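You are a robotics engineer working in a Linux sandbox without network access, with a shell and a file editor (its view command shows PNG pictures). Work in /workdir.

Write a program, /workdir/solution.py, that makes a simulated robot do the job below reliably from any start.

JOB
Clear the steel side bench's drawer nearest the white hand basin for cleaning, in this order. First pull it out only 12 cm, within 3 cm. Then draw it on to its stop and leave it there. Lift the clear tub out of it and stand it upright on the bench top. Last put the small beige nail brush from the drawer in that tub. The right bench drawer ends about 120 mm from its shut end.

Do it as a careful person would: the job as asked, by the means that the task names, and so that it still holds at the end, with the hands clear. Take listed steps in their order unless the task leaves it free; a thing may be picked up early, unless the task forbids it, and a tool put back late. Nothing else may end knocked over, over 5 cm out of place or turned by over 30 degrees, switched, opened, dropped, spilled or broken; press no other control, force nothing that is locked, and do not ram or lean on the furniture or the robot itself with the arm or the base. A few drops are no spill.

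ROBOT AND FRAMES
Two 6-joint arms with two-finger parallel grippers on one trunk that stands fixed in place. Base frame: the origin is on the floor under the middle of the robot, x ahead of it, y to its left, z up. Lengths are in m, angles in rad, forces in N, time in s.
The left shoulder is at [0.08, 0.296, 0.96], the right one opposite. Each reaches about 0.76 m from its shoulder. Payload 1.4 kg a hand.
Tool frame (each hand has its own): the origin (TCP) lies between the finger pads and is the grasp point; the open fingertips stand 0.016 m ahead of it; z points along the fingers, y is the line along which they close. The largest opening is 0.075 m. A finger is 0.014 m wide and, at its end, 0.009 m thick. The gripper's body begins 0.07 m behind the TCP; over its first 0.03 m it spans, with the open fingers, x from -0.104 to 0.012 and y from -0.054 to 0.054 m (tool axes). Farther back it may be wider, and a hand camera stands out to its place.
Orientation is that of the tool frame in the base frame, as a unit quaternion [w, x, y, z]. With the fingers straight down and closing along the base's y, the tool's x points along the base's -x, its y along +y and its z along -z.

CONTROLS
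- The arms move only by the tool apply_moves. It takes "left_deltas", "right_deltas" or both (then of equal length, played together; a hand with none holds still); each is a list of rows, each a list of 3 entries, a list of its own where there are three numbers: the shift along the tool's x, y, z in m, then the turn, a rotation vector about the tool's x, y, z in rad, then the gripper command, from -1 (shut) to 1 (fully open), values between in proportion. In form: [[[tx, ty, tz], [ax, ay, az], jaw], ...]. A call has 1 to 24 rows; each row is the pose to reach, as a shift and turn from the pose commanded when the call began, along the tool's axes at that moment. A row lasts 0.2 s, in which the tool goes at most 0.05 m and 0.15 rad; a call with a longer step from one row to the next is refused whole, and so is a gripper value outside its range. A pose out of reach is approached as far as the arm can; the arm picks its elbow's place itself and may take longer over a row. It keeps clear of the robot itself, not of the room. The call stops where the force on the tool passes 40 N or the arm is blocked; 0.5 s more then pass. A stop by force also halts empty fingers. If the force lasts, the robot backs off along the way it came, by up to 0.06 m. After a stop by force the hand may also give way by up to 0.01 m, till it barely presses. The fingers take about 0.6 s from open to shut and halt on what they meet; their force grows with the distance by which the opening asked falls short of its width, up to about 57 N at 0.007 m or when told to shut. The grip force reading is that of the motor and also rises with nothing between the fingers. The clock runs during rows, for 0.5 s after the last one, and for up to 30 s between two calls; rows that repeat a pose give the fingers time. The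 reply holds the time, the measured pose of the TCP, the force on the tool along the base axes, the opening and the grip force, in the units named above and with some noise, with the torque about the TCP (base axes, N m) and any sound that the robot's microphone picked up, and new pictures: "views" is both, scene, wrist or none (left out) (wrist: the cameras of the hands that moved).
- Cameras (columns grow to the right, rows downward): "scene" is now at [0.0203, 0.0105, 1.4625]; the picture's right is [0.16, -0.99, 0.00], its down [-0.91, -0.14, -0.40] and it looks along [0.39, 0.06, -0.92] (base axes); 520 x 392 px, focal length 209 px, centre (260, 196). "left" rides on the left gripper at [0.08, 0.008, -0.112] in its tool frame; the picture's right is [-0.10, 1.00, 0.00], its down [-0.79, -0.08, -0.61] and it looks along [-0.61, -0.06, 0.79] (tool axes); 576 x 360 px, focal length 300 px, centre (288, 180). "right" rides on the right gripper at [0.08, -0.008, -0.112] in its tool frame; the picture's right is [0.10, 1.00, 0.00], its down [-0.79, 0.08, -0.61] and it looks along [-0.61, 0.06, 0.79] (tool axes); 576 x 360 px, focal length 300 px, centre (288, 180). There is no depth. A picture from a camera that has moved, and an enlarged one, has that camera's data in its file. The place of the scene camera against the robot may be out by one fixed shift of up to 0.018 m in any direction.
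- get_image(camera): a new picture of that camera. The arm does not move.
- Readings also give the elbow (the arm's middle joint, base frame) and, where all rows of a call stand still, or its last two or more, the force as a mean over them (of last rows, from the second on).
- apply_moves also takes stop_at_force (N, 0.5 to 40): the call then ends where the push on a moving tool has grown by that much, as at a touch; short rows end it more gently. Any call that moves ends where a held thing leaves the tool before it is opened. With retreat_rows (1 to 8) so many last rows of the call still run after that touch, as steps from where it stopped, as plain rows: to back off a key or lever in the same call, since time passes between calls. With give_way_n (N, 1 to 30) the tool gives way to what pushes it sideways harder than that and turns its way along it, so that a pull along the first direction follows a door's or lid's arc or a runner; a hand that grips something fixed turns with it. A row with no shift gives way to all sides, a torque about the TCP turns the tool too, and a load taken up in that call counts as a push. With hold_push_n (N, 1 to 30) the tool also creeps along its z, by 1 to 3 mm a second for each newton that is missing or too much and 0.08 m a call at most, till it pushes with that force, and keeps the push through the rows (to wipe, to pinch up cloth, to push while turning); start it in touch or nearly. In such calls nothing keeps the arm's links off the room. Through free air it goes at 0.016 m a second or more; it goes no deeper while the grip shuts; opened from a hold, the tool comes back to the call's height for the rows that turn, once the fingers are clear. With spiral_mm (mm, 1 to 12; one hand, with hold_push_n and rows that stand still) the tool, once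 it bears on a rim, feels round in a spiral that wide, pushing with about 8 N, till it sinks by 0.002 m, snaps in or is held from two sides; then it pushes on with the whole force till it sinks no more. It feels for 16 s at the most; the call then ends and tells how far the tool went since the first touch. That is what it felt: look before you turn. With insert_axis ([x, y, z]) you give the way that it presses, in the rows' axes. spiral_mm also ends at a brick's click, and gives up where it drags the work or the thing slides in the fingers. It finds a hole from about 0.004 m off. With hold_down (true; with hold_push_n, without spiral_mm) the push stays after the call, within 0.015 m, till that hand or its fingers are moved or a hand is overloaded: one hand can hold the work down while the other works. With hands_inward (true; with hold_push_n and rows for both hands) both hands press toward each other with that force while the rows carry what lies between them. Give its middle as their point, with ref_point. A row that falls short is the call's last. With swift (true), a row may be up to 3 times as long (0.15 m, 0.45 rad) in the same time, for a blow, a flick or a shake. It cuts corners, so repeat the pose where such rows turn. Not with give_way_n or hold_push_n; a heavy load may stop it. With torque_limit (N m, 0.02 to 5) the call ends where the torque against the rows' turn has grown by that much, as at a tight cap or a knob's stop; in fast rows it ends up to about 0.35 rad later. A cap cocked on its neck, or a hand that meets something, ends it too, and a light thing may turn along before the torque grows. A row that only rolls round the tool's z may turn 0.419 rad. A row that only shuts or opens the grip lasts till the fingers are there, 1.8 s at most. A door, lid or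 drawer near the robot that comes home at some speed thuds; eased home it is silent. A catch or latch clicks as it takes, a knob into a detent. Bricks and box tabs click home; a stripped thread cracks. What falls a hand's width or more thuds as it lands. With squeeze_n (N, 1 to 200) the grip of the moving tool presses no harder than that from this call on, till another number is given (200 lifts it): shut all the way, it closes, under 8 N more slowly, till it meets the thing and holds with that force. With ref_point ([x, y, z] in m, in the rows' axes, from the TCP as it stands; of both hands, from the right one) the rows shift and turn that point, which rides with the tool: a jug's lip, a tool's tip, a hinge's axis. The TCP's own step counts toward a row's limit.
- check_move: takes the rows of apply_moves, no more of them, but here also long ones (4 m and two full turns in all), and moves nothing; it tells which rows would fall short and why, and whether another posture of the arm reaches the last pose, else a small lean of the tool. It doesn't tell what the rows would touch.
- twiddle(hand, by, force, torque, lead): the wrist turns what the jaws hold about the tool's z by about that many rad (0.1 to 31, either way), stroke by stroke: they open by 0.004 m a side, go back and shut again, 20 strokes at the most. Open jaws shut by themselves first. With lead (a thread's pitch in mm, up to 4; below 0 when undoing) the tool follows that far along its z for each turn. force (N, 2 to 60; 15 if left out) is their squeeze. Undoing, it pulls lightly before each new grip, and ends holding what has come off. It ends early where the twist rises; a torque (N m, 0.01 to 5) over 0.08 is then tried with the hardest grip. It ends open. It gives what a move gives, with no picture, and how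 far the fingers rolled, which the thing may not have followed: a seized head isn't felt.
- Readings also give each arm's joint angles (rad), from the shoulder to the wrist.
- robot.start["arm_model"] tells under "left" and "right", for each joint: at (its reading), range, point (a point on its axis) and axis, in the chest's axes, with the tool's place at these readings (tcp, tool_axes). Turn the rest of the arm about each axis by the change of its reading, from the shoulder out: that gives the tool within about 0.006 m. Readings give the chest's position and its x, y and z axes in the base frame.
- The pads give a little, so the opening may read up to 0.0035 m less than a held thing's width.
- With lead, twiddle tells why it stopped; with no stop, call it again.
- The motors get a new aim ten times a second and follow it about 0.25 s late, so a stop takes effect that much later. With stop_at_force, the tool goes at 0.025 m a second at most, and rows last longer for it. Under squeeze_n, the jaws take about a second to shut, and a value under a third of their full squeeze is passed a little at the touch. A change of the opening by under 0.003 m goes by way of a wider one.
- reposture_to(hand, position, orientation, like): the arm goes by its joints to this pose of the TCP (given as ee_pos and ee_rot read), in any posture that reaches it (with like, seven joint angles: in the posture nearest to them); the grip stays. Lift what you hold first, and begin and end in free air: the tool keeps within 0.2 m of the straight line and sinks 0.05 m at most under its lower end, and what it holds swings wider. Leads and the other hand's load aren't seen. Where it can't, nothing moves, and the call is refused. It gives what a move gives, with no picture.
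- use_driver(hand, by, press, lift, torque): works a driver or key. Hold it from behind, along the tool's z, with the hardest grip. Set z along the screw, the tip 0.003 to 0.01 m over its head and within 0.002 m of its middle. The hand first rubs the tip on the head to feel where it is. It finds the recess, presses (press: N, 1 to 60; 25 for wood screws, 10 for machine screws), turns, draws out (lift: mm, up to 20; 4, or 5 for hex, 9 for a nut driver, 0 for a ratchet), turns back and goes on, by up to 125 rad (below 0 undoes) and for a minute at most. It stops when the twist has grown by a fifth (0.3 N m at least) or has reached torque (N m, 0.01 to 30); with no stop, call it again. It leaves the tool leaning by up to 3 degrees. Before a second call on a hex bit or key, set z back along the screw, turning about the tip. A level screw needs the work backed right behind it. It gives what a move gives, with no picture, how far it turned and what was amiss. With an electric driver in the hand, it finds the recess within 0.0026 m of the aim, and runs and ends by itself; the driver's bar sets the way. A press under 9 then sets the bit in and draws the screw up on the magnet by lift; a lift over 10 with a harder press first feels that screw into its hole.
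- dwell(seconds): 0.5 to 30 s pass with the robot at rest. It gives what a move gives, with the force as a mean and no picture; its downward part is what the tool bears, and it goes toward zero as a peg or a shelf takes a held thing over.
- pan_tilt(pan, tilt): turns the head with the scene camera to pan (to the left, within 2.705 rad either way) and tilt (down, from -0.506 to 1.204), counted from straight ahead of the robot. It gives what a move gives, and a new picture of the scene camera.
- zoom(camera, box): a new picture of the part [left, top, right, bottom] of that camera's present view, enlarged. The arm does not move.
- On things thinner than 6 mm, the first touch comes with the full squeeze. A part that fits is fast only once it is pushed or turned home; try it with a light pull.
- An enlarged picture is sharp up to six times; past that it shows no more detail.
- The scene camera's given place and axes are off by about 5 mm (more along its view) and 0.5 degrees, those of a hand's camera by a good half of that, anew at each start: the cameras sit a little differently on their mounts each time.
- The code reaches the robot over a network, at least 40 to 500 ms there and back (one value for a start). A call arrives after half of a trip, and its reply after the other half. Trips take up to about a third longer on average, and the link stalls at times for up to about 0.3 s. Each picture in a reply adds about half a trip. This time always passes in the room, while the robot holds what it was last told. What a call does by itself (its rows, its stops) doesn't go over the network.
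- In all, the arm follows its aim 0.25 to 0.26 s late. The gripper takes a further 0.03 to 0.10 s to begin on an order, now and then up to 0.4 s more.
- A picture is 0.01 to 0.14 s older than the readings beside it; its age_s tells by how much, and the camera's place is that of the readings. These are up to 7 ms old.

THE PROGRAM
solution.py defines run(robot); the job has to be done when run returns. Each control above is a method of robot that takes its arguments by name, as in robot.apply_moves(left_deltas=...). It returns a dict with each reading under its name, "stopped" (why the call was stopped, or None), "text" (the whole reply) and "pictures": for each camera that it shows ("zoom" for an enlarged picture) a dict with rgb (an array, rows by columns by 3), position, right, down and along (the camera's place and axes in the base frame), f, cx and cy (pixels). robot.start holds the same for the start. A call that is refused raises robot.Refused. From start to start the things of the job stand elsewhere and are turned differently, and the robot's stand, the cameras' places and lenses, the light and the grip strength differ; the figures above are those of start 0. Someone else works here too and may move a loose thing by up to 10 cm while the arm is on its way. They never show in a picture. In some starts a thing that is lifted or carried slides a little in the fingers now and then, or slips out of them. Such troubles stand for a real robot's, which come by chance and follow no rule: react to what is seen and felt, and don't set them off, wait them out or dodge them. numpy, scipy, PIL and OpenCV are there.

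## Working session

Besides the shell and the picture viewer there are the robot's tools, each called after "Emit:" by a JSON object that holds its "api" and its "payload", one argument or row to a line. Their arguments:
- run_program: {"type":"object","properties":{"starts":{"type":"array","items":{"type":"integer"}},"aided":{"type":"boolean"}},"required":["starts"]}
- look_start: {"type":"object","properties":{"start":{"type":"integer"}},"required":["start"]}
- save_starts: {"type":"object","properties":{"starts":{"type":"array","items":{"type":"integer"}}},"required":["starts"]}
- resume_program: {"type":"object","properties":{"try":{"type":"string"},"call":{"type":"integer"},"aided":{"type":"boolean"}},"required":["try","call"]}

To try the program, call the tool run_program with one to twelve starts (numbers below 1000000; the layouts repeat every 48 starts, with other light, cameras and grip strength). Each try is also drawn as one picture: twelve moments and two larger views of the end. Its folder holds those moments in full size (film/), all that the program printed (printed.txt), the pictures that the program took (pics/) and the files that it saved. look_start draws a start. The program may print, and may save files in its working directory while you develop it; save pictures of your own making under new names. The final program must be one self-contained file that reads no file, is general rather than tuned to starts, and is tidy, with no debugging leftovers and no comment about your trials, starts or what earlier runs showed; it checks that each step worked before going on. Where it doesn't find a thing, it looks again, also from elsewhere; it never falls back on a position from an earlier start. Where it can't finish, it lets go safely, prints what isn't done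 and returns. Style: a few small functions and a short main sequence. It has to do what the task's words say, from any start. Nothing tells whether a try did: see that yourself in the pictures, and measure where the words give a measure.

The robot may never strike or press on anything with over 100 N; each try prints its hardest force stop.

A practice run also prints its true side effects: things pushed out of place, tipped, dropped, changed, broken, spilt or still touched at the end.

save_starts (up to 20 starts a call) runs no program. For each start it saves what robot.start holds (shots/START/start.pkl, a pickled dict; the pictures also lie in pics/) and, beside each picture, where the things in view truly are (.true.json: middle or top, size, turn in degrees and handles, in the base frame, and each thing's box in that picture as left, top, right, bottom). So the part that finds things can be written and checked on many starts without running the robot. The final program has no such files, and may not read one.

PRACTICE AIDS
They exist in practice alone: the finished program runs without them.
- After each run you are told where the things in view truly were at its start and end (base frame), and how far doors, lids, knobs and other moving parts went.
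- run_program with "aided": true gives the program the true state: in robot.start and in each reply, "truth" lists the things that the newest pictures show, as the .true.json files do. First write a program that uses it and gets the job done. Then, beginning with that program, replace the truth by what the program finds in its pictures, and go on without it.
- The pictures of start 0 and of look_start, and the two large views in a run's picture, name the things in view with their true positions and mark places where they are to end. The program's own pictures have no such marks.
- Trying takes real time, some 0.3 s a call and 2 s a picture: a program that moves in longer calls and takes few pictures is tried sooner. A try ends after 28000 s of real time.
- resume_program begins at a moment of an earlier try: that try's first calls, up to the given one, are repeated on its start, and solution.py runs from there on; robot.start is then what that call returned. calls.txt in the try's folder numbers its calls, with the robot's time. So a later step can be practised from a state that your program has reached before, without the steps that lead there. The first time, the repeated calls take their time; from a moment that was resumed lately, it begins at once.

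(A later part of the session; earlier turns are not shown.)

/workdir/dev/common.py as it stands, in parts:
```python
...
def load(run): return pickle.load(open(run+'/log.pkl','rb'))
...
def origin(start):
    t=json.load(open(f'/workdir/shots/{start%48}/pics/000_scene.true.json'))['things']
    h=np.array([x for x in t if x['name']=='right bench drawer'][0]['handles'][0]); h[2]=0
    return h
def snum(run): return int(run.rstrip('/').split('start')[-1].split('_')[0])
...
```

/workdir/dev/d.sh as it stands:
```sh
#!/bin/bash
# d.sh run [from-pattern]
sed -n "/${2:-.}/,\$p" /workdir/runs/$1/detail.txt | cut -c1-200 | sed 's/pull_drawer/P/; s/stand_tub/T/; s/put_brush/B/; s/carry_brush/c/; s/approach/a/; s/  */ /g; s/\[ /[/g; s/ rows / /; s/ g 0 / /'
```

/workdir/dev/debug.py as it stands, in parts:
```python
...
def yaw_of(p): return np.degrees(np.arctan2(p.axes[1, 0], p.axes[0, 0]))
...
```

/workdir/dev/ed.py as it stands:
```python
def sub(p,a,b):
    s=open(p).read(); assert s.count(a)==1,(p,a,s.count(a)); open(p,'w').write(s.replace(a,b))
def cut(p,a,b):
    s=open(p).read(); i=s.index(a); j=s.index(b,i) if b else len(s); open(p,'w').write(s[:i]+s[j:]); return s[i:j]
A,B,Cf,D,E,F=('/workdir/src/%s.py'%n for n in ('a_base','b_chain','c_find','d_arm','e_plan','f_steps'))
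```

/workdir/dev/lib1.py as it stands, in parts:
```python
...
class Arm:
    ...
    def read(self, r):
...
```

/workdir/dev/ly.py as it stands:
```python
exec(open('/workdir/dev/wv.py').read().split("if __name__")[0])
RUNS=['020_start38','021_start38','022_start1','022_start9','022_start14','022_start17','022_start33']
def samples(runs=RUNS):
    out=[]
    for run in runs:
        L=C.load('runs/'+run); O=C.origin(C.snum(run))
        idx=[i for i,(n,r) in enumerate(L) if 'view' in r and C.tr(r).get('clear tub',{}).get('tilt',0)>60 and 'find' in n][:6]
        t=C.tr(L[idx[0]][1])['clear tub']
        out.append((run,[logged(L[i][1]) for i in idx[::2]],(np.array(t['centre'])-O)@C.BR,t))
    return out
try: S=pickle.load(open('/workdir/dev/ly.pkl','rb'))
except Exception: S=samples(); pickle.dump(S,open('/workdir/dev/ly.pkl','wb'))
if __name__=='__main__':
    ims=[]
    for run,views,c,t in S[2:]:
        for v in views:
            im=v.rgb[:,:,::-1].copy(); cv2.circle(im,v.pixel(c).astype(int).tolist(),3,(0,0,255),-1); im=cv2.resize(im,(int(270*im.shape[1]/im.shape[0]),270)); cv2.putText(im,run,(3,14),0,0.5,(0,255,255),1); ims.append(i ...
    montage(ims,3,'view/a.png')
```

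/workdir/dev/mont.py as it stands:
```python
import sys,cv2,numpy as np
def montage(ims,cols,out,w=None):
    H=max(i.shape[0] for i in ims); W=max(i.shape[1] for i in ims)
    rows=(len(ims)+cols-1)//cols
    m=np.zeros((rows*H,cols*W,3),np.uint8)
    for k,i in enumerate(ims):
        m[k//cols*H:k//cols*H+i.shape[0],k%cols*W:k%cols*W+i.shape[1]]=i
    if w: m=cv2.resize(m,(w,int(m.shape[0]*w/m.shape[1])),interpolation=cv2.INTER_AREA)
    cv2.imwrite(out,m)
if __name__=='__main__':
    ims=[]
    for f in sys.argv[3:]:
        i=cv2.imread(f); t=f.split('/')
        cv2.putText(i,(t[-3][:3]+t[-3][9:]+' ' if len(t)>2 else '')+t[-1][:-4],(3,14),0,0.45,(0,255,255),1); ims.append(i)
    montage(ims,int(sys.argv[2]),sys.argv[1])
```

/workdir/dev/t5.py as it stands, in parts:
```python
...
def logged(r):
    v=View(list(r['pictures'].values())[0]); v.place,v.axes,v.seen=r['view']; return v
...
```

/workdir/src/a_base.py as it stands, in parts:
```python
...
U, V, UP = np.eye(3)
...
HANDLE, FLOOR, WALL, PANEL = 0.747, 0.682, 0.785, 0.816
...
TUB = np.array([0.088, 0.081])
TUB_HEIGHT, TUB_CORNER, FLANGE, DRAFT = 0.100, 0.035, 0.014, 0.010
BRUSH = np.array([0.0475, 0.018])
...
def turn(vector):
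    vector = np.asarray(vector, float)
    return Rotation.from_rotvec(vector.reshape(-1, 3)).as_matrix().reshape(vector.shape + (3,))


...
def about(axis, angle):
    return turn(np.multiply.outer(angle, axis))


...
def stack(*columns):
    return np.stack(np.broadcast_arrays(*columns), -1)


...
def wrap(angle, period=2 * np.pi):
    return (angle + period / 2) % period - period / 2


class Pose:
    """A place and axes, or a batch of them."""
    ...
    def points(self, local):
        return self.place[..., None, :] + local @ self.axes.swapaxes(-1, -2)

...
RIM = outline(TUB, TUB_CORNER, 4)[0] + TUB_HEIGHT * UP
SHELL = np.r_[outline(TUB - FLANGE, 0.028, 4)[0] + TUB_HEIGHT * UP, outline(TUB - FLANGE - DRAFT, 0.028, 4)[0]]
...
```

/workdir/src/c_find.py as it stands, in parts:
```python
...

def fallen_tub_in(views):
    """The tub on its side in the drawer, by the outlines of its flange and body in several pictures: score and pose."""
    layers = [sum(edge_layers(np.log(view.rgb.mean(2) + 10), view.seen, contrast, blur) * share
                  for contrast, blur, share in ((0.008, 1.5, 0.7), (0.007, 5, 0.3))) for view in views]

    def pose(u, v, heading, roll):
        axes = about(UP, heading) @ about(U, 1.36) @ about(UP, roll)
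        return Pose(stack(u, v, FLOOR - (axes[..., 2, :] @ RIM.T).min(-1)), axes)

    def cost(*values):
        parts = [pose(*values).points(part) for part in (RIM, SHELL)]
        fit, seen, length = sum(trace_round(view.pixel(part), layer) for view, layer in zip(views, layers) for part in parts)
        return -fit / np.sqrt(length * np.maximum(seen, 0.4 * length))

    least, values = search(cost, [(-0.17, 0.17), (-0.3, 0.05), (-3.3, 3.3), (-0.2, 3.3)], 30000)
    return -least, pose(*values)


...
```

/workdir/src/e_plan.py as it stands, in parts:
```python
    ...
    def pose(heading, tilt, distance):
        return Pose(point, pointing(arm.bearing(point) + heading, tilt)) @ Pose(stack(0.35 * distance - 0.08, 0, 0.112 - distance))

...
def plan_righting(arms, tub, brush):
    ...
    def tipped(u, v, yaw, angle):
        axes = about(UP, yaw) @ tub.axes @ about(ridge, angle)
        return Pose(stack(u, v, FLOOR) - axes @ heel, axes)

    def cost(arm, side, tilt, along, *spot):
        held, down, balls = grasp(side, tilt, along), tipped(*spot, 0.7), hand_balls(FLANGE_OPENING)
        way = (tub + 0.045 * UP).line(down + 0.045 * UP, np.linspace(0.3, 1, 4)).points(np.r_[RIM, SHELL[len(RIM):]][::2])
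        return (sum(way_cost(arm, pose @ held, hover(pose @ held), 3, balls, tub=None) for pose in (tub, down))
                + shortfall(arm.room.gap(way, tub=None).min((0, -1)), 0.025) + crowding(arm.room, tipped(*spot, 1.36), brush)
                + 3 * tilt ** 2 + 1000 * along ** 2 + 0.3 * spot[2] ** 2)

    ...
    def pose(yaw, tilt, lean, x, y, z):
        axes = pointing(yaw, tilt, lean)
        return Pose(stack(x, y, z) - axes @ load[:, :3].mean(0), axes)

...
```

Emit:
{"api": "run_program", "payload": {
  "starts": [1,9,14,17,33,38],
  "aided": true
}}

```text
start 1: the program ran to its end; ended at 1021 s after 366 calls; force stops 0; side effects: none; picture: runs/023_start1/film.png
truly, at the start (base frame, m): right bench drawer middle [0.822, 0.178, 0.714], slid to 0.0 (shut 0.0, open 0.36); steel pan middle [0.532, 0.457, 0.91], turned -45.0 degrees; middle bench drawer middle [0.535, 0.465, 0.714], slid to 0.0 (shut 0.0, open 0.36)
truly, at the end (base frame, m): right bench drawer middle [0.568, -0.077, 0.714], slid to 0.3596 (shut 0.0, open 0.36); clear tub middle [0.582, -0.019, 0.748], turned -151.0 degrees; side bench top [0.58, 0.58, 0.86], turned -135.0 degrees; nail brush middle [0.526, 0.069, 0.698], turned -44.0 degrees; steel pan middle [0.532, 0.457, 0.91], turned -45.0 degrees; flour scoop middle [0.36, 0.626, 0.887], turned -43.0 degrees; middle bench drawer middle [0.535, 0.465, 0.714], slid to 0.0 (shut 0.0, open 0.36)
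truly, parts that move: right bench drawer slides from 0 (shut) to 360 (open) mm: 0 at the start, 0 to 360 on the way, 359.6 at the end; middle bench drawer slides from 0 (shut) to 360 (open) mm: 0 at the start, 0 to 0 on the way, 0 at the end
tub [ 0.023 -0.136  0.731] 0 [0.681, 0.781] found
drop from 0.64 at 3 0.0
tub [ 0.085 -0.212  0.731] 0 [0.681, 0.781] found
drop from 0.91 at 3 0.0001
tub [-0.095 -0.214  0.731] 0 [0.681, 0.781] found
drop from 0.79 at 6 0.0001
tub [-0.031 -0.103  0.748] 19 [0.674, 0.821] not found
Trouble while trying to stand the tub on the bench top: the tub was not found
Trouble while trying to stand the tub on the bench top: the tub was not found
Trouble while trying to stand the tub on the bench top: the tub was not found
Trouble while trying to stand the tub on the bench top: the tub was not found
Trouble while trying to stand the tub on the bench top: the tub was not found
Trouble while trying to stand the tub on the bench top: the tub was not found
Trouble while trying to stand the tub on the bench top: the tub was not found
Trouble while trying to stand the tub on the bench top: the tub was not found
Trouble while trying to stand the tub on the bench top: the tub was not found
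Trouble while trying to stand the tub on the bench top: the tub was not found
Not done: could not stand the tub on the bench top, nor do what comes after
END out 0.3596 tub [-0.031 -0.103  0.674] 19 brush [-0.102  0.023  0.007]

start 9: the program ran to its end; ended at 246 s after 94 calls; force stops 0; side effects: spare gastro tub tipped; spare gastro tub was dropped, not set down; picture: runs/023_start9/film.png
truly, at the start (base frame, m): right bench drawer middle [0.787, 0.142, 0.714], slid to 0.0 (shut 0.0, open 0.36); steel pan middle [0.496, 0.422, 0.91], turned -45.0 degrees; middle bench drawer middle [0.5, 0.429, 0.714], slid to 0.0 (shut 0.0, open 0.36)
truly, at the end (base frame, m): right bench drawer middle [0.533, -0.112, 0.714], slid to 0.3599 (shut 0.0, open 0.36); clear tub middle [0.565, -0.023, 0.758], turned 117.0 degrees; side bench top [0.544, 0.544, 0.86], turned -135.0 degrees; nail brush middle [0.402, -0.057, 0.698], turned 75.0 degrees; steel pan middle [0.496, 0.422, 0.91], turned -45.0 degrees; flour scoop middle [0.325, 0.591, 0.887], turned -43.0 degrees; middle bench drawer middle [0.5, 0.429, 0.714], slid to 0.0 (shut 0.0, open 0.36)
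truly, parts that move: right bench drawer slides from 0 (shut) to 360 (open) mm: 0 at the start, 0 to 360 on the way, 359.9 at the end; middle bench drawer slides from 0 (shut) to 360 (open) mm: 0 at the start, 0 to 0 on the way, 0 at the end
tub [ 0.031 -0.089  0.731] 0 [0.681, 0.781] found
drop from 0.95 at 6 0.0001
tub [-0.04  -0.067  0.758] 78 [0.661, 0.854] not found
^^^^^^^^^^^^^^^^^^^^^^^^^^^^^^^^^^^^^^^^^^^^^^^^^^^^^^^
  File "solution.py", line 1108, in approach
    self.check_unmoved(thing, pose, arm)
    ~~~~~~~~~~~~~~~~~~^^^^^^^^^^^^^^^^^^
  File "solution.py", line 1094, in check_unmoved
    score, new = max(thing.finder(arm.look(), floor), thing.finder(self.overview(floor), floor), key=lambda entry: entry[0])
                                                                   ~~~~~~~~~~~~~^^^^^^^
  File "solution.py", line 1072, in overview
    return self.head.look(self.room, self.arms, self.MIDDLES[floor], 0.36 if floor < WALL else 0.5)
                                                ~~~~~~~~~~~~^^^^^^^
KeyError: np.float64(0.7476616505782644)

END out 0.3599 tub [-0.04  -0.067  0.661] 78 brush [-0.091 -0.139  0.02 ]

start 14: the program ran to its end; ended at 483 s after 200 calls; force stops 0; side effects: spare gastro tub was dropped, not set down; picture: runs/023_start14/film.png
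truly, at the start (base frame, m): right bench drawer middle [0.752, 0.178, 0.714], slid to 0.0 (shut 0.0, open 0.36); steel pan middle [0.461, 0.457, 0.91], turned -45.0 degrees; middle bench drawer middle [0.465, 0.465, 0.714], slid to 0.0 (shut 0.0, open 0.36)
truly, at the end (base frame, m): right bench drawer middle [0.499, -0.075, 0.714], slid to 0.3578 (shut 0.0, open 0.36); clear tub middle [0.614, 0.17, 0.91], turned -77.0 degrees; side bench top [0.509, 0.58, 0.86], turned -135.0 degrees; nail brush middle [0.605, 0.157, 0.909], turned -153.0 degrees; steel pan middle [0.461, 0.457, 0.91], turned -45.0 degrees; flour scoop middle [0.289, 0.626, 0.887], turned -43.0 degrees; middle bench drawer middle [0.465, 0.465, 0.714], slid to 0.0 (shut 0.0, open 0.36)
truly, parts that move: right bench drawer slides from 0 (shut) to 360 (open) mm: 0 at the start, 0 to 360 on the way, 357.8 at the end; middle bench drawer slides from 0 (shut) to 360 (open) mm: 0 at the start, 0 to 0 on the way, 0 at the end; double wall unit light button slides from 0 (shut) to 2 (open) mm: -0 at the start, -0 to -0 on the way, -0 at the end
tub [ 0.083 -0.156  0.731] 0 [0.681, 0.781] found
drop from 0.64 at 1 0.0178
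tub [ 0.04  -0.203  0.731] 0 [0.681, 0.781] found
drop from 0.73 at 3 0.0001
tub [ 0.057 -0.088  0.731] 0 [0.681, 0.781] found
drop from 0.95 at 1 0.0179
tub [ 0.057 -0.199  0.731] 0 [0.681, 0.781] found
drop from 0.65 at 1 0.0184
tub [-0.019 -0.163  0.731] 0 [0.681, 0.781] found
drop from 0.63 at 3 0.0
tub [ 0.078 -0.116  0.731] 0 [0.681, 0.781] found
Done.
END out 0.3578 tub [-0.092  0.103  0.86 ] 0 brush [ 0.003 -0.016 -0.002]

start 17: the program ran to its end; ended at 400 s after 160 calls; force stops 0; side effects: spare gastro tub tipped; spare gastro tub was dropped, not set down; picture: runs/023_start17/film.png
truly, at the start (base frame, m): right bench drawer middle [0.787, 0.142, 0.714], slid to 0.0 (shut 0.0, open 0.36); steel pan middle [0.496, 0.422, 0.91], turned -45.0 degrees; middle bench drawer middle [0.5, 0.429, 0.714], slid to 0.0 (shut 0.0, open 0.36)
truly, at the end (base frame, m): right bench drawer middle [0.533, -0.112, 0.714], slid to 0.3595 (shut 0.0, open 0.36); clear tub middle [0.447, -0.125, 0.751], turned 133.0 degrees; side bench top [0.544, 0.544, 0.86], turned -135.0 degrees; nail brush middle [0.457, 0.023, 0.698], turned -160.0 degrees; steel pan middle [0.496, 0.422, 0.91], turned -45.0 degrees; flour scoop middle [0.325, 0.591, 0.887], turned -43.0 degrees; middle bench drawer middle [0.5, 0.429, 0.714], slid to 0.0 (shut 0.0, open 0.36)
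truly, parts that move: right bench drawer slides from 0 (shut) to 360 (open) mm: 0 at the start, 0 to 360 on the way, 359.5 at the end; middle bench drawer slides from 0 (shut) to 360 (open) mm: 0 at the start, 0 to 0 on the way, 0 at the end
tub [ 0.069 -0.081  0.731] 0 [0.681, 0.781] found
drop from 0.64 at 1 0.0183
tub [ 0.016 -0.12   0.731] 0 [0.681, 0.781] found
drop from 0.86 at 1 0.0181
tub [-0.062 -0.155  0.731] 0 [0.681, 0.781] found
drop from 0.82 at 1 0.0173
tub [-0.072 -0.187  0.731] 0 [0.681, 0.781] found
drop from 0.84 at 3 0.0
tub [-0.052 -0.223  0.751] 78 [0.661, 0.84] not found
^^^^^^^^^^^^^^^^^^^^^^^^^^^^^^^^^^^^^^^^^^^^^^^^^^^^^^^
  File "solution.py", line 1108, in approach
    self.check_unmoved(thing, pose, arm)
    ~~~~~~~~~~~~~~~~~~^^^^^^^^^^^^^^^^^^
  File "solution.py", line 1094, in check_unmoved
    score, new = max(thing.finder(arm.look(), floor), thing.finder(self.overview(floor), floor), key=lambda entry: entry[0])
                                                                   ~~~~~~~~~~~~~^^^^^^^
  File "solution.py", line 1072, in overview
    return self.head.look(self.room, self.arms, self.MIDDLES[floor], 0.36 if floor < WALL else 0.5)
                                                ~~~~~~~~~~~~^^^^^^^
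KeyError: np.float64(0.7403711075957173)

END out 0.3595 tub [-0.052 -0.223  0.661] 78 brush [-0.098  0.112  0.02 ]

start 33: the program ran to its end; ended at 574 s after 251 calls; force stops 0; side effects: spare gastro tub was dropped, not set down; picture: runs/023_start33/film.png
truly, at the start (base frame, m): right bench drawer middle [0.787, 0.142, 0.714], slid to 0.0 (shut 0.0, open 0.36); steel pan middle [0.496, 0.422, 0.91], turned -45.0 degrees; middle bench drawer middle [0.5, 0.429, 0.714], slid to 0.0 (shut 0.0, open 0.36)
truly, at the end (base frame, m): right bench drawer middle [0.533, -0.111, 0.714], slid to 0.3588 (shut 0.0, open 0.36); clear tub middle [0.664, 0.122, 0.91], turned -61.0 degrees; side bench top [0.544, 0.544, 0.86], turned -135.0 degrees; nail brush middle [0.664, 0.107, 0.881], turned -159.0 degrees; steel pan middle [0.496, 0.422, 0.91], turned -45.0 degrees; flour scoop middle [0.325, 0.591, 0.887], turned -43.0 degrees; middle bench drawer middle [0.5, 0.429, 0.714], slid to 0.0 (shut 0.0, open 0.36)
truly, parts that move: right bench drawer slides from 0 (shut) to 360 (open) mm: 0 at the start, 0 to 360 on the way, 358.8 at the end; middle bench drawer slides from 0 (shut) to 360 (open) mm: 0 at the start, 0 to 0 on the way, 0 at the end; double wall unit light button slides from 0 (shut) to 2 (open) mm: -0 at the start, -0 to -0 on the way, -0 at the end
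tub [ 0.02  -0.215  0.731] 0 [0.681, 0.781] found
drop from 0.64 at 3 0.0
tub [ 0.022 -0.059  0.731] 0 [0.681, 0.781] found
drop from 0.73 at 1 0.018
tub [-0.006 -0.154  0.731] 0 [0.681, 0.781] found
drop from 0.95 at 1 0.0178
tub [-0.004 -0.158  0.731] 0 [0.681, 0.781] found
drop from 0.65 at 1 0.0178
tub [-0.027 -0.212  0.731] 0 [0.681, 0.781] found
drop from 0.63 at 1 0.0171
tub [-0.071 -0.198  0.731] 0 [0.681, 0.781] found
Done.
END out 0.3588 tub [-0.073  0.105  0.86 ] 0 brush [ 0.011 -0.011  0.   ]

start 38: the program ran to its end; ended at 613 s after 236 calls; force stops 0; side effects: spare gastro tub was dropped, not set down; picture: runs/023_start38/film.png
truly, at the start (base frame, m): right bench drawer middle [0.787, 0.142, 0.714], slid to 0.0 (shut 0.0, open 0.36); steel pan middle [0.496, 0.422, 0.91], turned -45.0 degrees; middle bench drawer middle [0.5, 0.429, 0.714], slid to 0.0 (shut 0.0, open 0.36)
truly, at the end (base frame, m): right bench drawer middle [0.533, -0.112, 0.714], slid to 0.3598 (shut 0.0, open 0.36); clear tub middle [0.609, 0.126, 0.91], turned 108.0 degrees; side bench top [0.544, 0.544, 0.86], turned -135.0 degrees; nail brush middle [0.617, 0.099, 0.881], turned -159.0 degrees; steel pan middle [0.496, 0.422, 0.91], turned -45.0 degrees; flour scoop middle [0.325, 0.591, 0.887], turned -43.0 degrees; middle bench drawer middle [0.5, 0.429, 0.714], slid to 0.0 (shut 0.0, open 0.36)
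truly, parts that move: right bench drawer slides from 0 (shut) to 360 (open) mm: 0 at the start, 0 to 360 on the way, 359.8 at the end; middle bench drawer slides from 0 (shut) to 360 (open) mm: 0 at the start, 0 to 0 on the way, 0 at the end
tub [ 0.09  -0.173  0.731] 0 [0.681, 0.781] found
drop from 0.64 at 1 0.0179
tub [ 0.063 -0.196  0.731] 0 [0.681, 0.781] found
drop from 0.86 at 1 0.0166
tub [-0.011 -0.192  0.731] 0 [0.681, 0.781] found
drop from 0.82 at 1 0.017
tub [-0.068 -0.194  0.731] 0 [0.681, 0.781] found
drop from 0.84 at 1 0.0172
tub [-0.029 -0.213  0.731] 0 [0.681, 0.781] found
drop from 0.62 at 1 0.0169
tub [-0.066 -0.194  0.731] 0 [0.681, 0.781] found
Done.
END out 0.3598 tub [-0.115  0.069  0.86 ] 0 brush [ 0.025 -0.013  0.004]
```

```bash
cd /workdir; ls runs/021_start38 runs/023_start1; grep -rl "side effect" runs/*/ 2>/dev/null | head; tail -5 runs/021_start38/calls.txt; dev/d.sh 023_start1 REAL | head -30
```

```text
runs/021_start38:
calls.txt
detail.txt
film
film.png
log.pkl
pics
printed.txt
solution.py

runs/023_start1:
calls.txt
detail.txt
film
film.png
log.pkl
pics
printed.txt
solution.py
219 674.6 s get_image
220 679.7 s apply_moves
221 679.9 s get_image
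222 688.1 s apply_moves
223 689.2 s apply_moves
 230 REAL
 239 #107 T.find.rest.rest.travel r 1 f [-1 0 -1] w 0.0749 at [0.113 -0.582 1.089] lag [-1 -2 -4] 1 
 240 #108 reposture right [-1. -0. -2.] []
 240 reg 217 [-0.3 -0.2 -0.2] [-3. 6. -7.]
 240 find clear tub head 0.682 0.25 [0.003 -0.093 0.682] 75 err [34. 10. 8.] 1 tilt 19
 240 reg 162 [-0.3 -0.2 -0.2] [-3. 6. -7.]
 240 find clear tub head 0.86 0.23 [0.07 0.052 0.86 ] 90 err [101. 155. 186.] 16 tilt 19
 240 search plan_survey 0.0 [-0.057, 0.393, 0.33]
 249 #111 T.find.survey.travel l 20 f [-2 -1 0] w 0.0748 at [-0.117 -0.148 0.933] lag [1 -4 -5] 1 
 249 reg 146 [0.2 -0.3 0.5 1.5 2.8 0.2] [2. -1. -4.]
 249 find clear tub hand 0.682 0.27 [-0.019 -0.195 0.682] 90 err [12. -92. 8.] 16 tilt 19
 249 search plan_survey 0.2 [-0.026, 0.64, 0.338]
 255 #113 T.find.survey.travel l 17 f [-8 -7 -7] w 0.0748 at [-0.232 0.094 1.042] lag [3 1 -3] 1 
 255 reg 58 [0.2 -0.5 0.4 1.7 2.4 0.4] [2. -1. -5.]
 255 find clear tub hand 0.86 0.23 [0.204 0.15 0.86 ] 117 err [235. 253. 186.] 43 tilt 19
 260 #115 T.find.survey.rest.rest.travel l 12 f [1 0 0] w 0.0748 at [-0.525 0.067 1.084] lag [-2 -1 1] 1 
 261 #116 reposture left [-1. -0. 1.] []
 261 search plan_survey 0.0 [0.038, 0.282, 0.33]
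 267 #117 T.find.survey.travel r 21 f [1 0 0] w 0.0749 at [-0.029 -0.227 0.943] lag [-1 -3 -3] 1 
 267 reg 126 [0.2 0.4 0.6 -2.5 -0.8 0.7] [-5. -10. 3.]
 267 find clear tub hand 0.682 0.25 [-0.021 -0.095 0.682] 69 err [10. 8. 8.] -5 tilt 19
 267 search plan_survey 0.7 [0.012, 0.9, 0.412]
 271 #119 T.find.survey.travel r 10 f [0 -6 -3] w 0.0749 at [-0.125 -0.074 1. ] lag [-3 1 15] 2 
 271 reg 70 [0.1 0.5 0.6 -2.2 -0.6 0.4] [-5. -11. 2.]
 271 find clear tub hand 0.86 0.23 [0.008 0.24 0.86 ] 159 err [39. 343. 186.] 85 tilt 19
 279 #121 T.right_tub.survey.rest.rest.travel r 23 f [1 2 1] w 0.0749 at [0.112 -0.581 1.088] lag [1 -3 -3] 1 
 280 #122 reposture right [-1. -2. -3.] []
 280 search plan_survey 0.0 [-0.0, 0.381, 0.33]
 285 #123 T.right_tub.survey.travel l 23 f [-1 1 0] w 0.0748 at [-0.113 -0.159 0.935] lag [0 0 -6] 1 
 285 reg 139 [0.2 -0.5 0.5 1.7 2.6 0.3] [4. 0. -7.]
```

View /workdir/runs/023_start1/film.png

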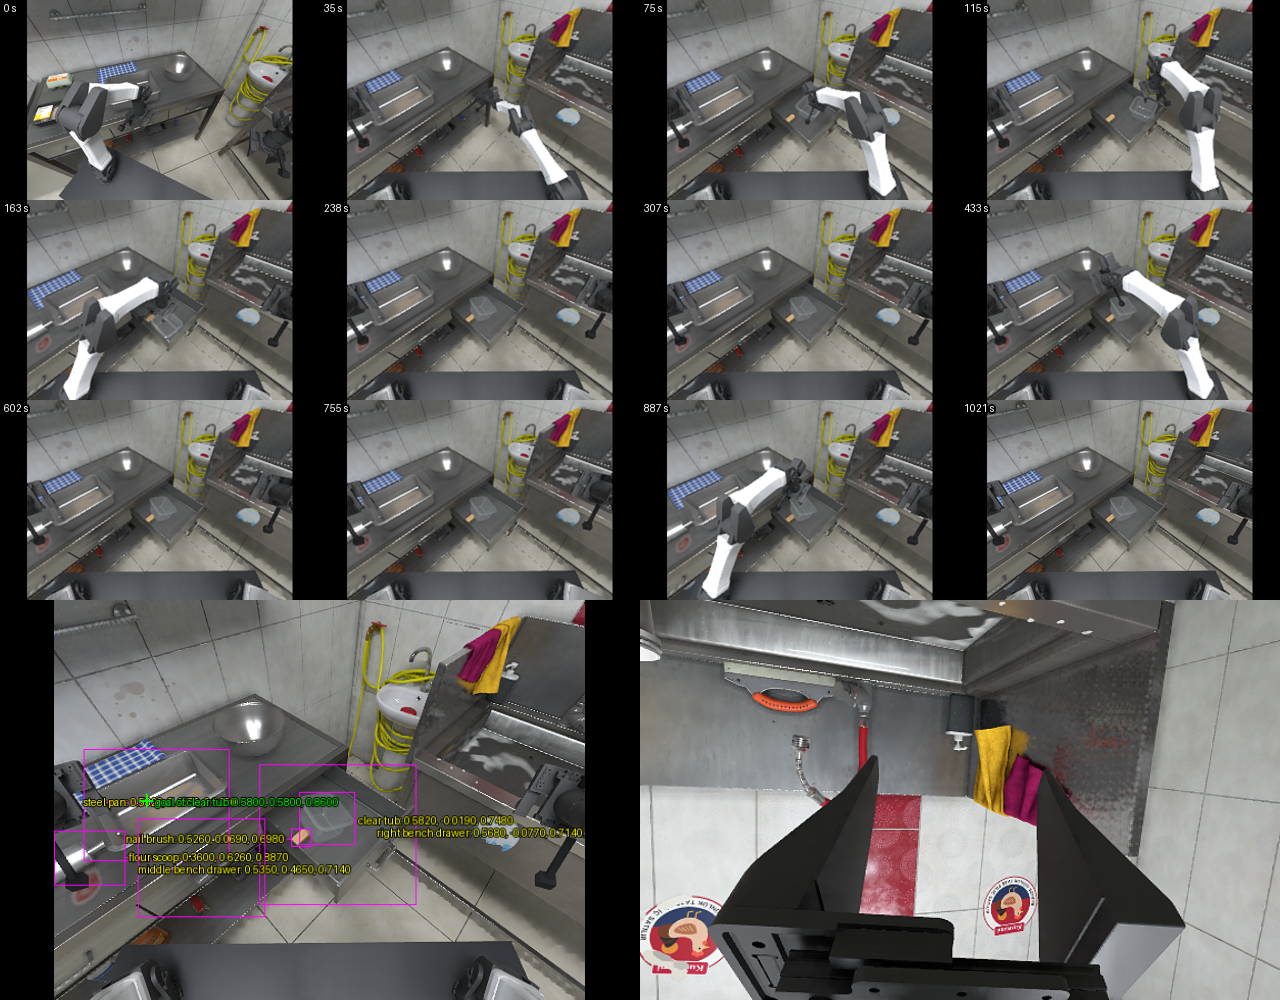

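```bash
cd /workdir; cat dev/ly3.py; cat dev/src.py; python3 - <<'EOF'
import pickle
for r in ('023_start1','023_start9','023_start17'):
    L=pickle.load(open('/workdir/runs/%s/log.pkl'%r,'rb'))
    print(r,[(i,n) for i,(n,x) in enumerate(L) if 'view' in x and 'right_tub' in n][:8])
    print([t for t in L[-2][1]['truth'] if t['name']=='clear tub'])
EOF
```

```text
exec(open("/workdir/dev/ly.py").read().rsplit("\nif __name__",1)[0])
P={}
for run,views,c,t in S:
    line=run
    for k in range(4):
        t0=time.time(); s,p=fallen_tub_in(views); line+=' | %.2f %s %.0f'%(s,np.round(1000*(p.points(0.05*UP[None])[0]-c)).astype(int),np.degrees(np.arctan2(*p.axes[1::-1,2])))
    print(line,'%.0fs'%(time.time()-t0)); P[run]=(p.place,p.axes)
pickle.dump(P,open('/workdir/dev/lyp.pkl','wb'))
import os; os.environ['OPENBLAS_NUM_THREADS']='1'
import sys,pickle,json,time,glob; sys.path.insert(0,'/workdir/dev')
exec(''.join(open(f).read() for f in sorted(glob.glob('/workdir/src/[a-f]_*.py'))))
import common as C
from mont import montage
class Fake:
    def __init__(s,start): s.start=start
def true_pose(T,name,O):
    t=T[name]; p=(np.array(t['centre'])-O)@C.BR; p[2]=t['foot_top_z'][0]
    return Pose(p,about(UP,np.radians(t['yaw']+45)))
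def yaw_of(p): return np.degrees(np.arctan2(p.axes[1,0],p.axes[0,0]))
def perr(f,t): return '%.2f(%.0f,%.0f,%.0f)'%(f[0],*(1000*(f[1].place[:2]-t.place[:2])),wrap(yaw_of(f[1])-yaw_of(t),180))
023_start1 [(124, 'stand_tub.right_tub.survey.look'), (129, 'stand_tub.right_tub.survey.look'), (132, 'stand_tub.right_tub.find.overview.look._enlarged'), (133, 'stand_tub.right_tub.find.overview.look._enlarged'), (134, 'stand_tub.right_tub.overview.look._enlarged'), (150, 'stand_tub.right_tub.survey.look'), (154, 'stand_tub.right_tub.survey.look'), (157, 'stand_tub.right_tub.find.overview.look._enlarged')]
[{'name': 'clear tub', 'centre': [0.582, -0.019, 0.748], 'size': [0.176, 0.162, 0.1], 'yaw': -151.0, 'tilt': 19, 'foot_top_z': [0.674, 0.821]}]
023_start9 [(81, 'stand_tub.right_tub.survey.look'), (85, 'stand_tub.right_tub.survey.look'), (88, 'stand_tub.right_tub.find.overview.look._enlarged'), (89, 'stand_tub.right_tub.find.overview.look._enlarged'), (90, 'stand_tub.right_tub.overview.look._enlarged'), (92, 'stand_tub.right_tub.approach.survey.look'), (94, 'stand_tub.right_tub.approach.check_unmoved.look')]
[{'name': 'clear tub', 'centre': [0.565, -0.023, 0.758], 'size': [0.176, 0.162, 0.1], 'yaw': 117.0, 'tilt': 78, 'foot_top_z': [0.661, 0.854]}]
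023_start17 [(147, 'stand_tub.right_tub.survey.look'), (151, 'stand_tub.right_tub.survey.look'), (154, 'stand_tub.right_tub.find.overview.look._enlarged'), (155, 'stand_tub.right_tub.find.overview.look._enlarged'), (156, 'stand_tub.right_tub.overview.look._enlarged'), (158, 'stand_tub.right_tub.approach.survey.look'), (160, 'stand_tub.right_tub.approach.check_unmoved.look')]
[{'name': 'clear tub', 'centre': [0.447, -0.125, 0.751], 'size': [0.176, 0.162, 0.1], 'yaw': 133.0, 'tilt': 78, 'foot_top_z': [0.661, 0.84]}]
```

```bash
cd /workdir; cat dev/ly.py; cat dev/common.py | head -40
```

```text
exec(open('/workdir/dev/wv.py').read().split("if __name__")[0])
RUNS=['020_start38','021_start38','022_start1','022_start9','022_start14','022_start17','022_start33']
def samples(runs=RUNS):
    out=[]
    for run in runs:
        L=C.load('runs/'+run); O=C.origin(C.snum(run))
        idx=[i for i,(n,r) in enumerate(L) if 'view' in r and C.tr(r).get('clear tub',{}).get('tilt',0)>60 and 'find' in n][:6]
        t=C.tr(L[idx[0]][1])['clear tub']
        out.append((run,[logged(L[i][1]) for i in idx[::2]],(np.array(t['centre'])-O)@C.BR,t))
    return out
try: S=pickle.load(open('/workdir/dev/ly.pkl','rb'))
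except Exception: S=samples(); pickle.dump(S,open('/workdir/dev/ly.pkl','wb'))
if __name__=='__main__':
    ims=[]
    for run,views,c,t in S[2:]:
        for v in views:
            im=v.rgb[:,:,::-1].copy(); cv2.circle(im,v.pixel(c).astype(int).tolist(),3,(0,0,255),-1); im=cv2.resize(im,(int(270*im.shape[1]/im.shape[0]),270)); cv2.putText(im,run,(3,14),0,0.5,(0,255,255),1); ims.append(im)
    montage(ims,3,'view/a.png')
import sys; sys.path.insert(0,'/workdir/dev')
exec(open('/workdir/dev/lib0.py').read()+open('/workdir/dev/lib1.py').read())
import cv2,glob,json
from mont import montage
np.set_printoptions(precision=3,suppress=True,linewidth=160)
U=unit([1,-1,0]); V=unit([1,1,0]); BR=np.column_stack([U,V,UP])
def load(run): return pickle.load(open(run+'/log.pkl','rb'))
def get(L,n,i=0): return [r for m,r in L if m==n][i]
def tr(r): return {t['name']:t for t in r.get('truth',[])}
def origin(start):
    t=json.load(open(f'/workdir/shots/{start%48}/pics/000_scene.true.json'))['things']
    h=np.array([x for x in t if x['name']=='right bench drawer'][0]['handles'][0]); h[2]=0
    return h
def snum(run): return int(run.rstrip('/').split('start')[-1].split('_')[0])
def rect(pic,O,A,B,ar,br,S=1000,grid=0.02,gamma=0.8):
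    a,b=np.meshgrid(np.arange(*ar,1/S),np.arange(br[1],br[0],-1/S))
    uv=project(pic,O+a[...,None]*A+b[...,None]*B).astype(np.float32)
    im=cv2.remap(pic['rgb'][:,:,::-1],uv[...,0],uv[...,1],cv2.INTER_CUBIC)
    im=(255*(im/255.)**gamma).astype(np.uint8)
    if grid:
        ga=np.arange(np.ceil(ar[0]/grid),ar[1]/grid)*grid; gb=np.arange(np.ceil(br[0]/grid),br[1]/grid)*grid
        for x in ga:
            for y in gb: cv2.circle(im,(int(round((x-ar[0])*S)),int(round((br[1]-y)*S))),1,(0,0,255),-1)
        for x in ga[::2]: cv2.putText(im,'%d'%round(x*100),(int((x-ar[0])*S)-8,12),0,0.4,(0,255,255))
        for y in gb[::2]: cv2.putText(im,'%d'%round(y*100),(2,int((br[1]-y)*S)+4),0,0.4,(0,255,255))
    return im
```

```bash
cd /workdir; cat > /tmp/e.py <<'EOF'
exec(open('/workdir/dev/ed.py').read())
sub(Cf,'''def fallen_tub_in(views):
    """The tub on its side in the drawer, by the outlines of its flange and body in several pictures: score and pose."""''','''def tilted_tub_in(views):
    """The tub leaning or lying in the drawer, by the outlines of its flange and body in several pictures: score and pose."""''')
sub(Cf,'''    def pose(u, v, heading, roll):
        axes = about(UP, heading) @ about(U, 1.36) @ about(UP, roll)
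        return Pose(stack(u, v, FLOOR - (axes[..., 2, :] @ RIM.T).min(-1)), axes)
''','''    def pose(u, v, yaw, heading, tilt):
        axes = turn(stack(tilt * np.cos(heading), tilt * np.sin(heading), 0)) @ about(UP, yaw)
        return Pose(stack(u, v, FLOOR - (axes[..., 2, :] @ np.r_[RIM, SHELL].T).min(-1)), axes)
''')
sub(Cf,'''    least, values = search(cost, [(-0.17, 0.17), (-0.3, 0.05), (-3.3, 3.3), (-0.2, 3.3)], 30000)
''','''    least, values = min((search(cost, [(-0.17, 0.17), (-0.3, 0.05), (-0.2, 3.3), (-3.3, 3.3), tilts], 30000)
                         for tilts in ((0, 0.6), (LYING, LYING))), key=lambda entry: entry[0])
''')
sub(A,"TUB_HEIGHT, TUB_CORNER, FLANGE, DRAFT = 0.100, 0.035, 0.014, 0.010","TUB_HEIGHT, TUB_CORNER, FLANGE, DRAFT, LYING = 0.100, 0.035, 0.014, 0.010, 1.36")
sub(E,"tipped(*spot, 1.36)","tipped(*spot, LYING)")
EOF
python3 /tmp/e.py
cat > dev/ly6.py <<'EOF'
exec(open("/workdir/dev/ly.py").read().rsplit("\nif __name__",1)[0])
def more(run,idx):
    L=C.load('runs/'+run); O=C.origin(C.snum(run)); t=C.tr(L[idx[0]][1])['clear tub']
    return (run,[logged(L[i][1]) for i in idx],(np.array(t['centre'])-O)@C.BR,t)
S=[more('023_start1',[124,129,134]),more('023_start9',[81,85,90]),more('023_start17',[147,151,156])]+S
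_s=search
def search(*a):
    r=_s(*a); global line; line+=' %.2f'%-r[0]; return r
for run,views,c,t in S:
    line=run+' %d'%t['tilt']
    for k in range(3):
        line+=' |'; t0=time.time(); s,p=tilted_tub_in(views); line+=' %s h%.0f t%.0f y%.0f'%(np.round(1000*(p.points(0.05*UP[None])[0]-c)).astype(int),np.degrees(np.arctan2(*p.axes[1::-1,2])),np.degrees(np.arccos(p.axes[2,2])),wrap(yaw_of(p)-45-t['yaw'],180))
    print(line,'%.0fs'%(time.time()-t0))
EOF
python3 dev/ly6.py
```

```text
Still running in the background as job /tmp/bash_jobs.1000/0bce9ef671c6 (pid 7492).
```

```bash
cat /tmp/bash_jobs.1000/0bce9ef671c6/stdout
```

```text
023_start1 19 | 0.50 0.32 [-1  2  1] h-23 t19 y1 | 0.50 0.32 [0 2 1] h-23 t18 y2 | 0.50 0.30 [0 3 0] h-22 t18 y2 25s
023_start9 78 | 0.38 0.44 [-4 -2  1] h-18 t78 y-8 | 0.38 0.45 [-5 -2  1] h-18 t78 y-6 | 0.38 0.45 [-5 -2  1] h-17 t78 y-7 21s
023_start17 78 | 0.34 0.35 [7 0 0] h86 t78 y-3 | 0.34 0.35 [7 0 0] h85 t78 y-2 | 0.34 0.36 [7 0 0] h86 t78 y-2 24s
020_start38 78 | 0.35 0.46 [2 1 0] h-129 t78 y-4 | 0.34 0.45 [2 0 0] h-128 t78 y-5 | 0.35 0.45 [2 1 0] h-129 t78 y-2 22s
021_start38 78 | 0.34 0.45 [1 0 0] h94 t78 y-0 | 0.34 0.45 [ 0 -1  0] h93 t78 y-1 | 0.34 0.45 [ 1 -1  0] h93 t78 y-1 23s
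022_start1 78 | 0.32 0.32 [ 4 15 11] h159 t78 y-27 | 0.32 0.42 [-12  -5   7] h65 t78 y87 | 0.32 0.47 [-3 -3  2] h65 t78 y-2 23s
022_start9 78 | 0.40 0.57 [ 0 -2  1] h159 t78 y5 | 0.40 0.57 [-1 -2  1] h159 t78 y6 | 0.40 0.51 [3 2 5] h160 t78 y36 21s
022_start14 78 | 0.37 0.58 [-1  0  0] h-93 t78 y-1 | 0.37 0.58 [-1  0  0] h-92 t78 y-3 | 0.37 0.58 [-2  0  0] h-92 t78 y1 27s
022_start17 79 | 0.34 0.39 [-3  0  8] h58 t78 y-18 | 0.34 0.39 [-5 -7  8] h52 t78 y-3 | 0.34 0.39 [-5 -6  8] h52 t78 y-3 21s
022_start33 78 | 0.34 0.44 [0 1 1] h-73 t78 y-5 | 0.34 0.43 [1 2 1] h-73 t78 y-5 | 0.34 0.43 [-1  1  1] h-74 t78 y-6 18s
```

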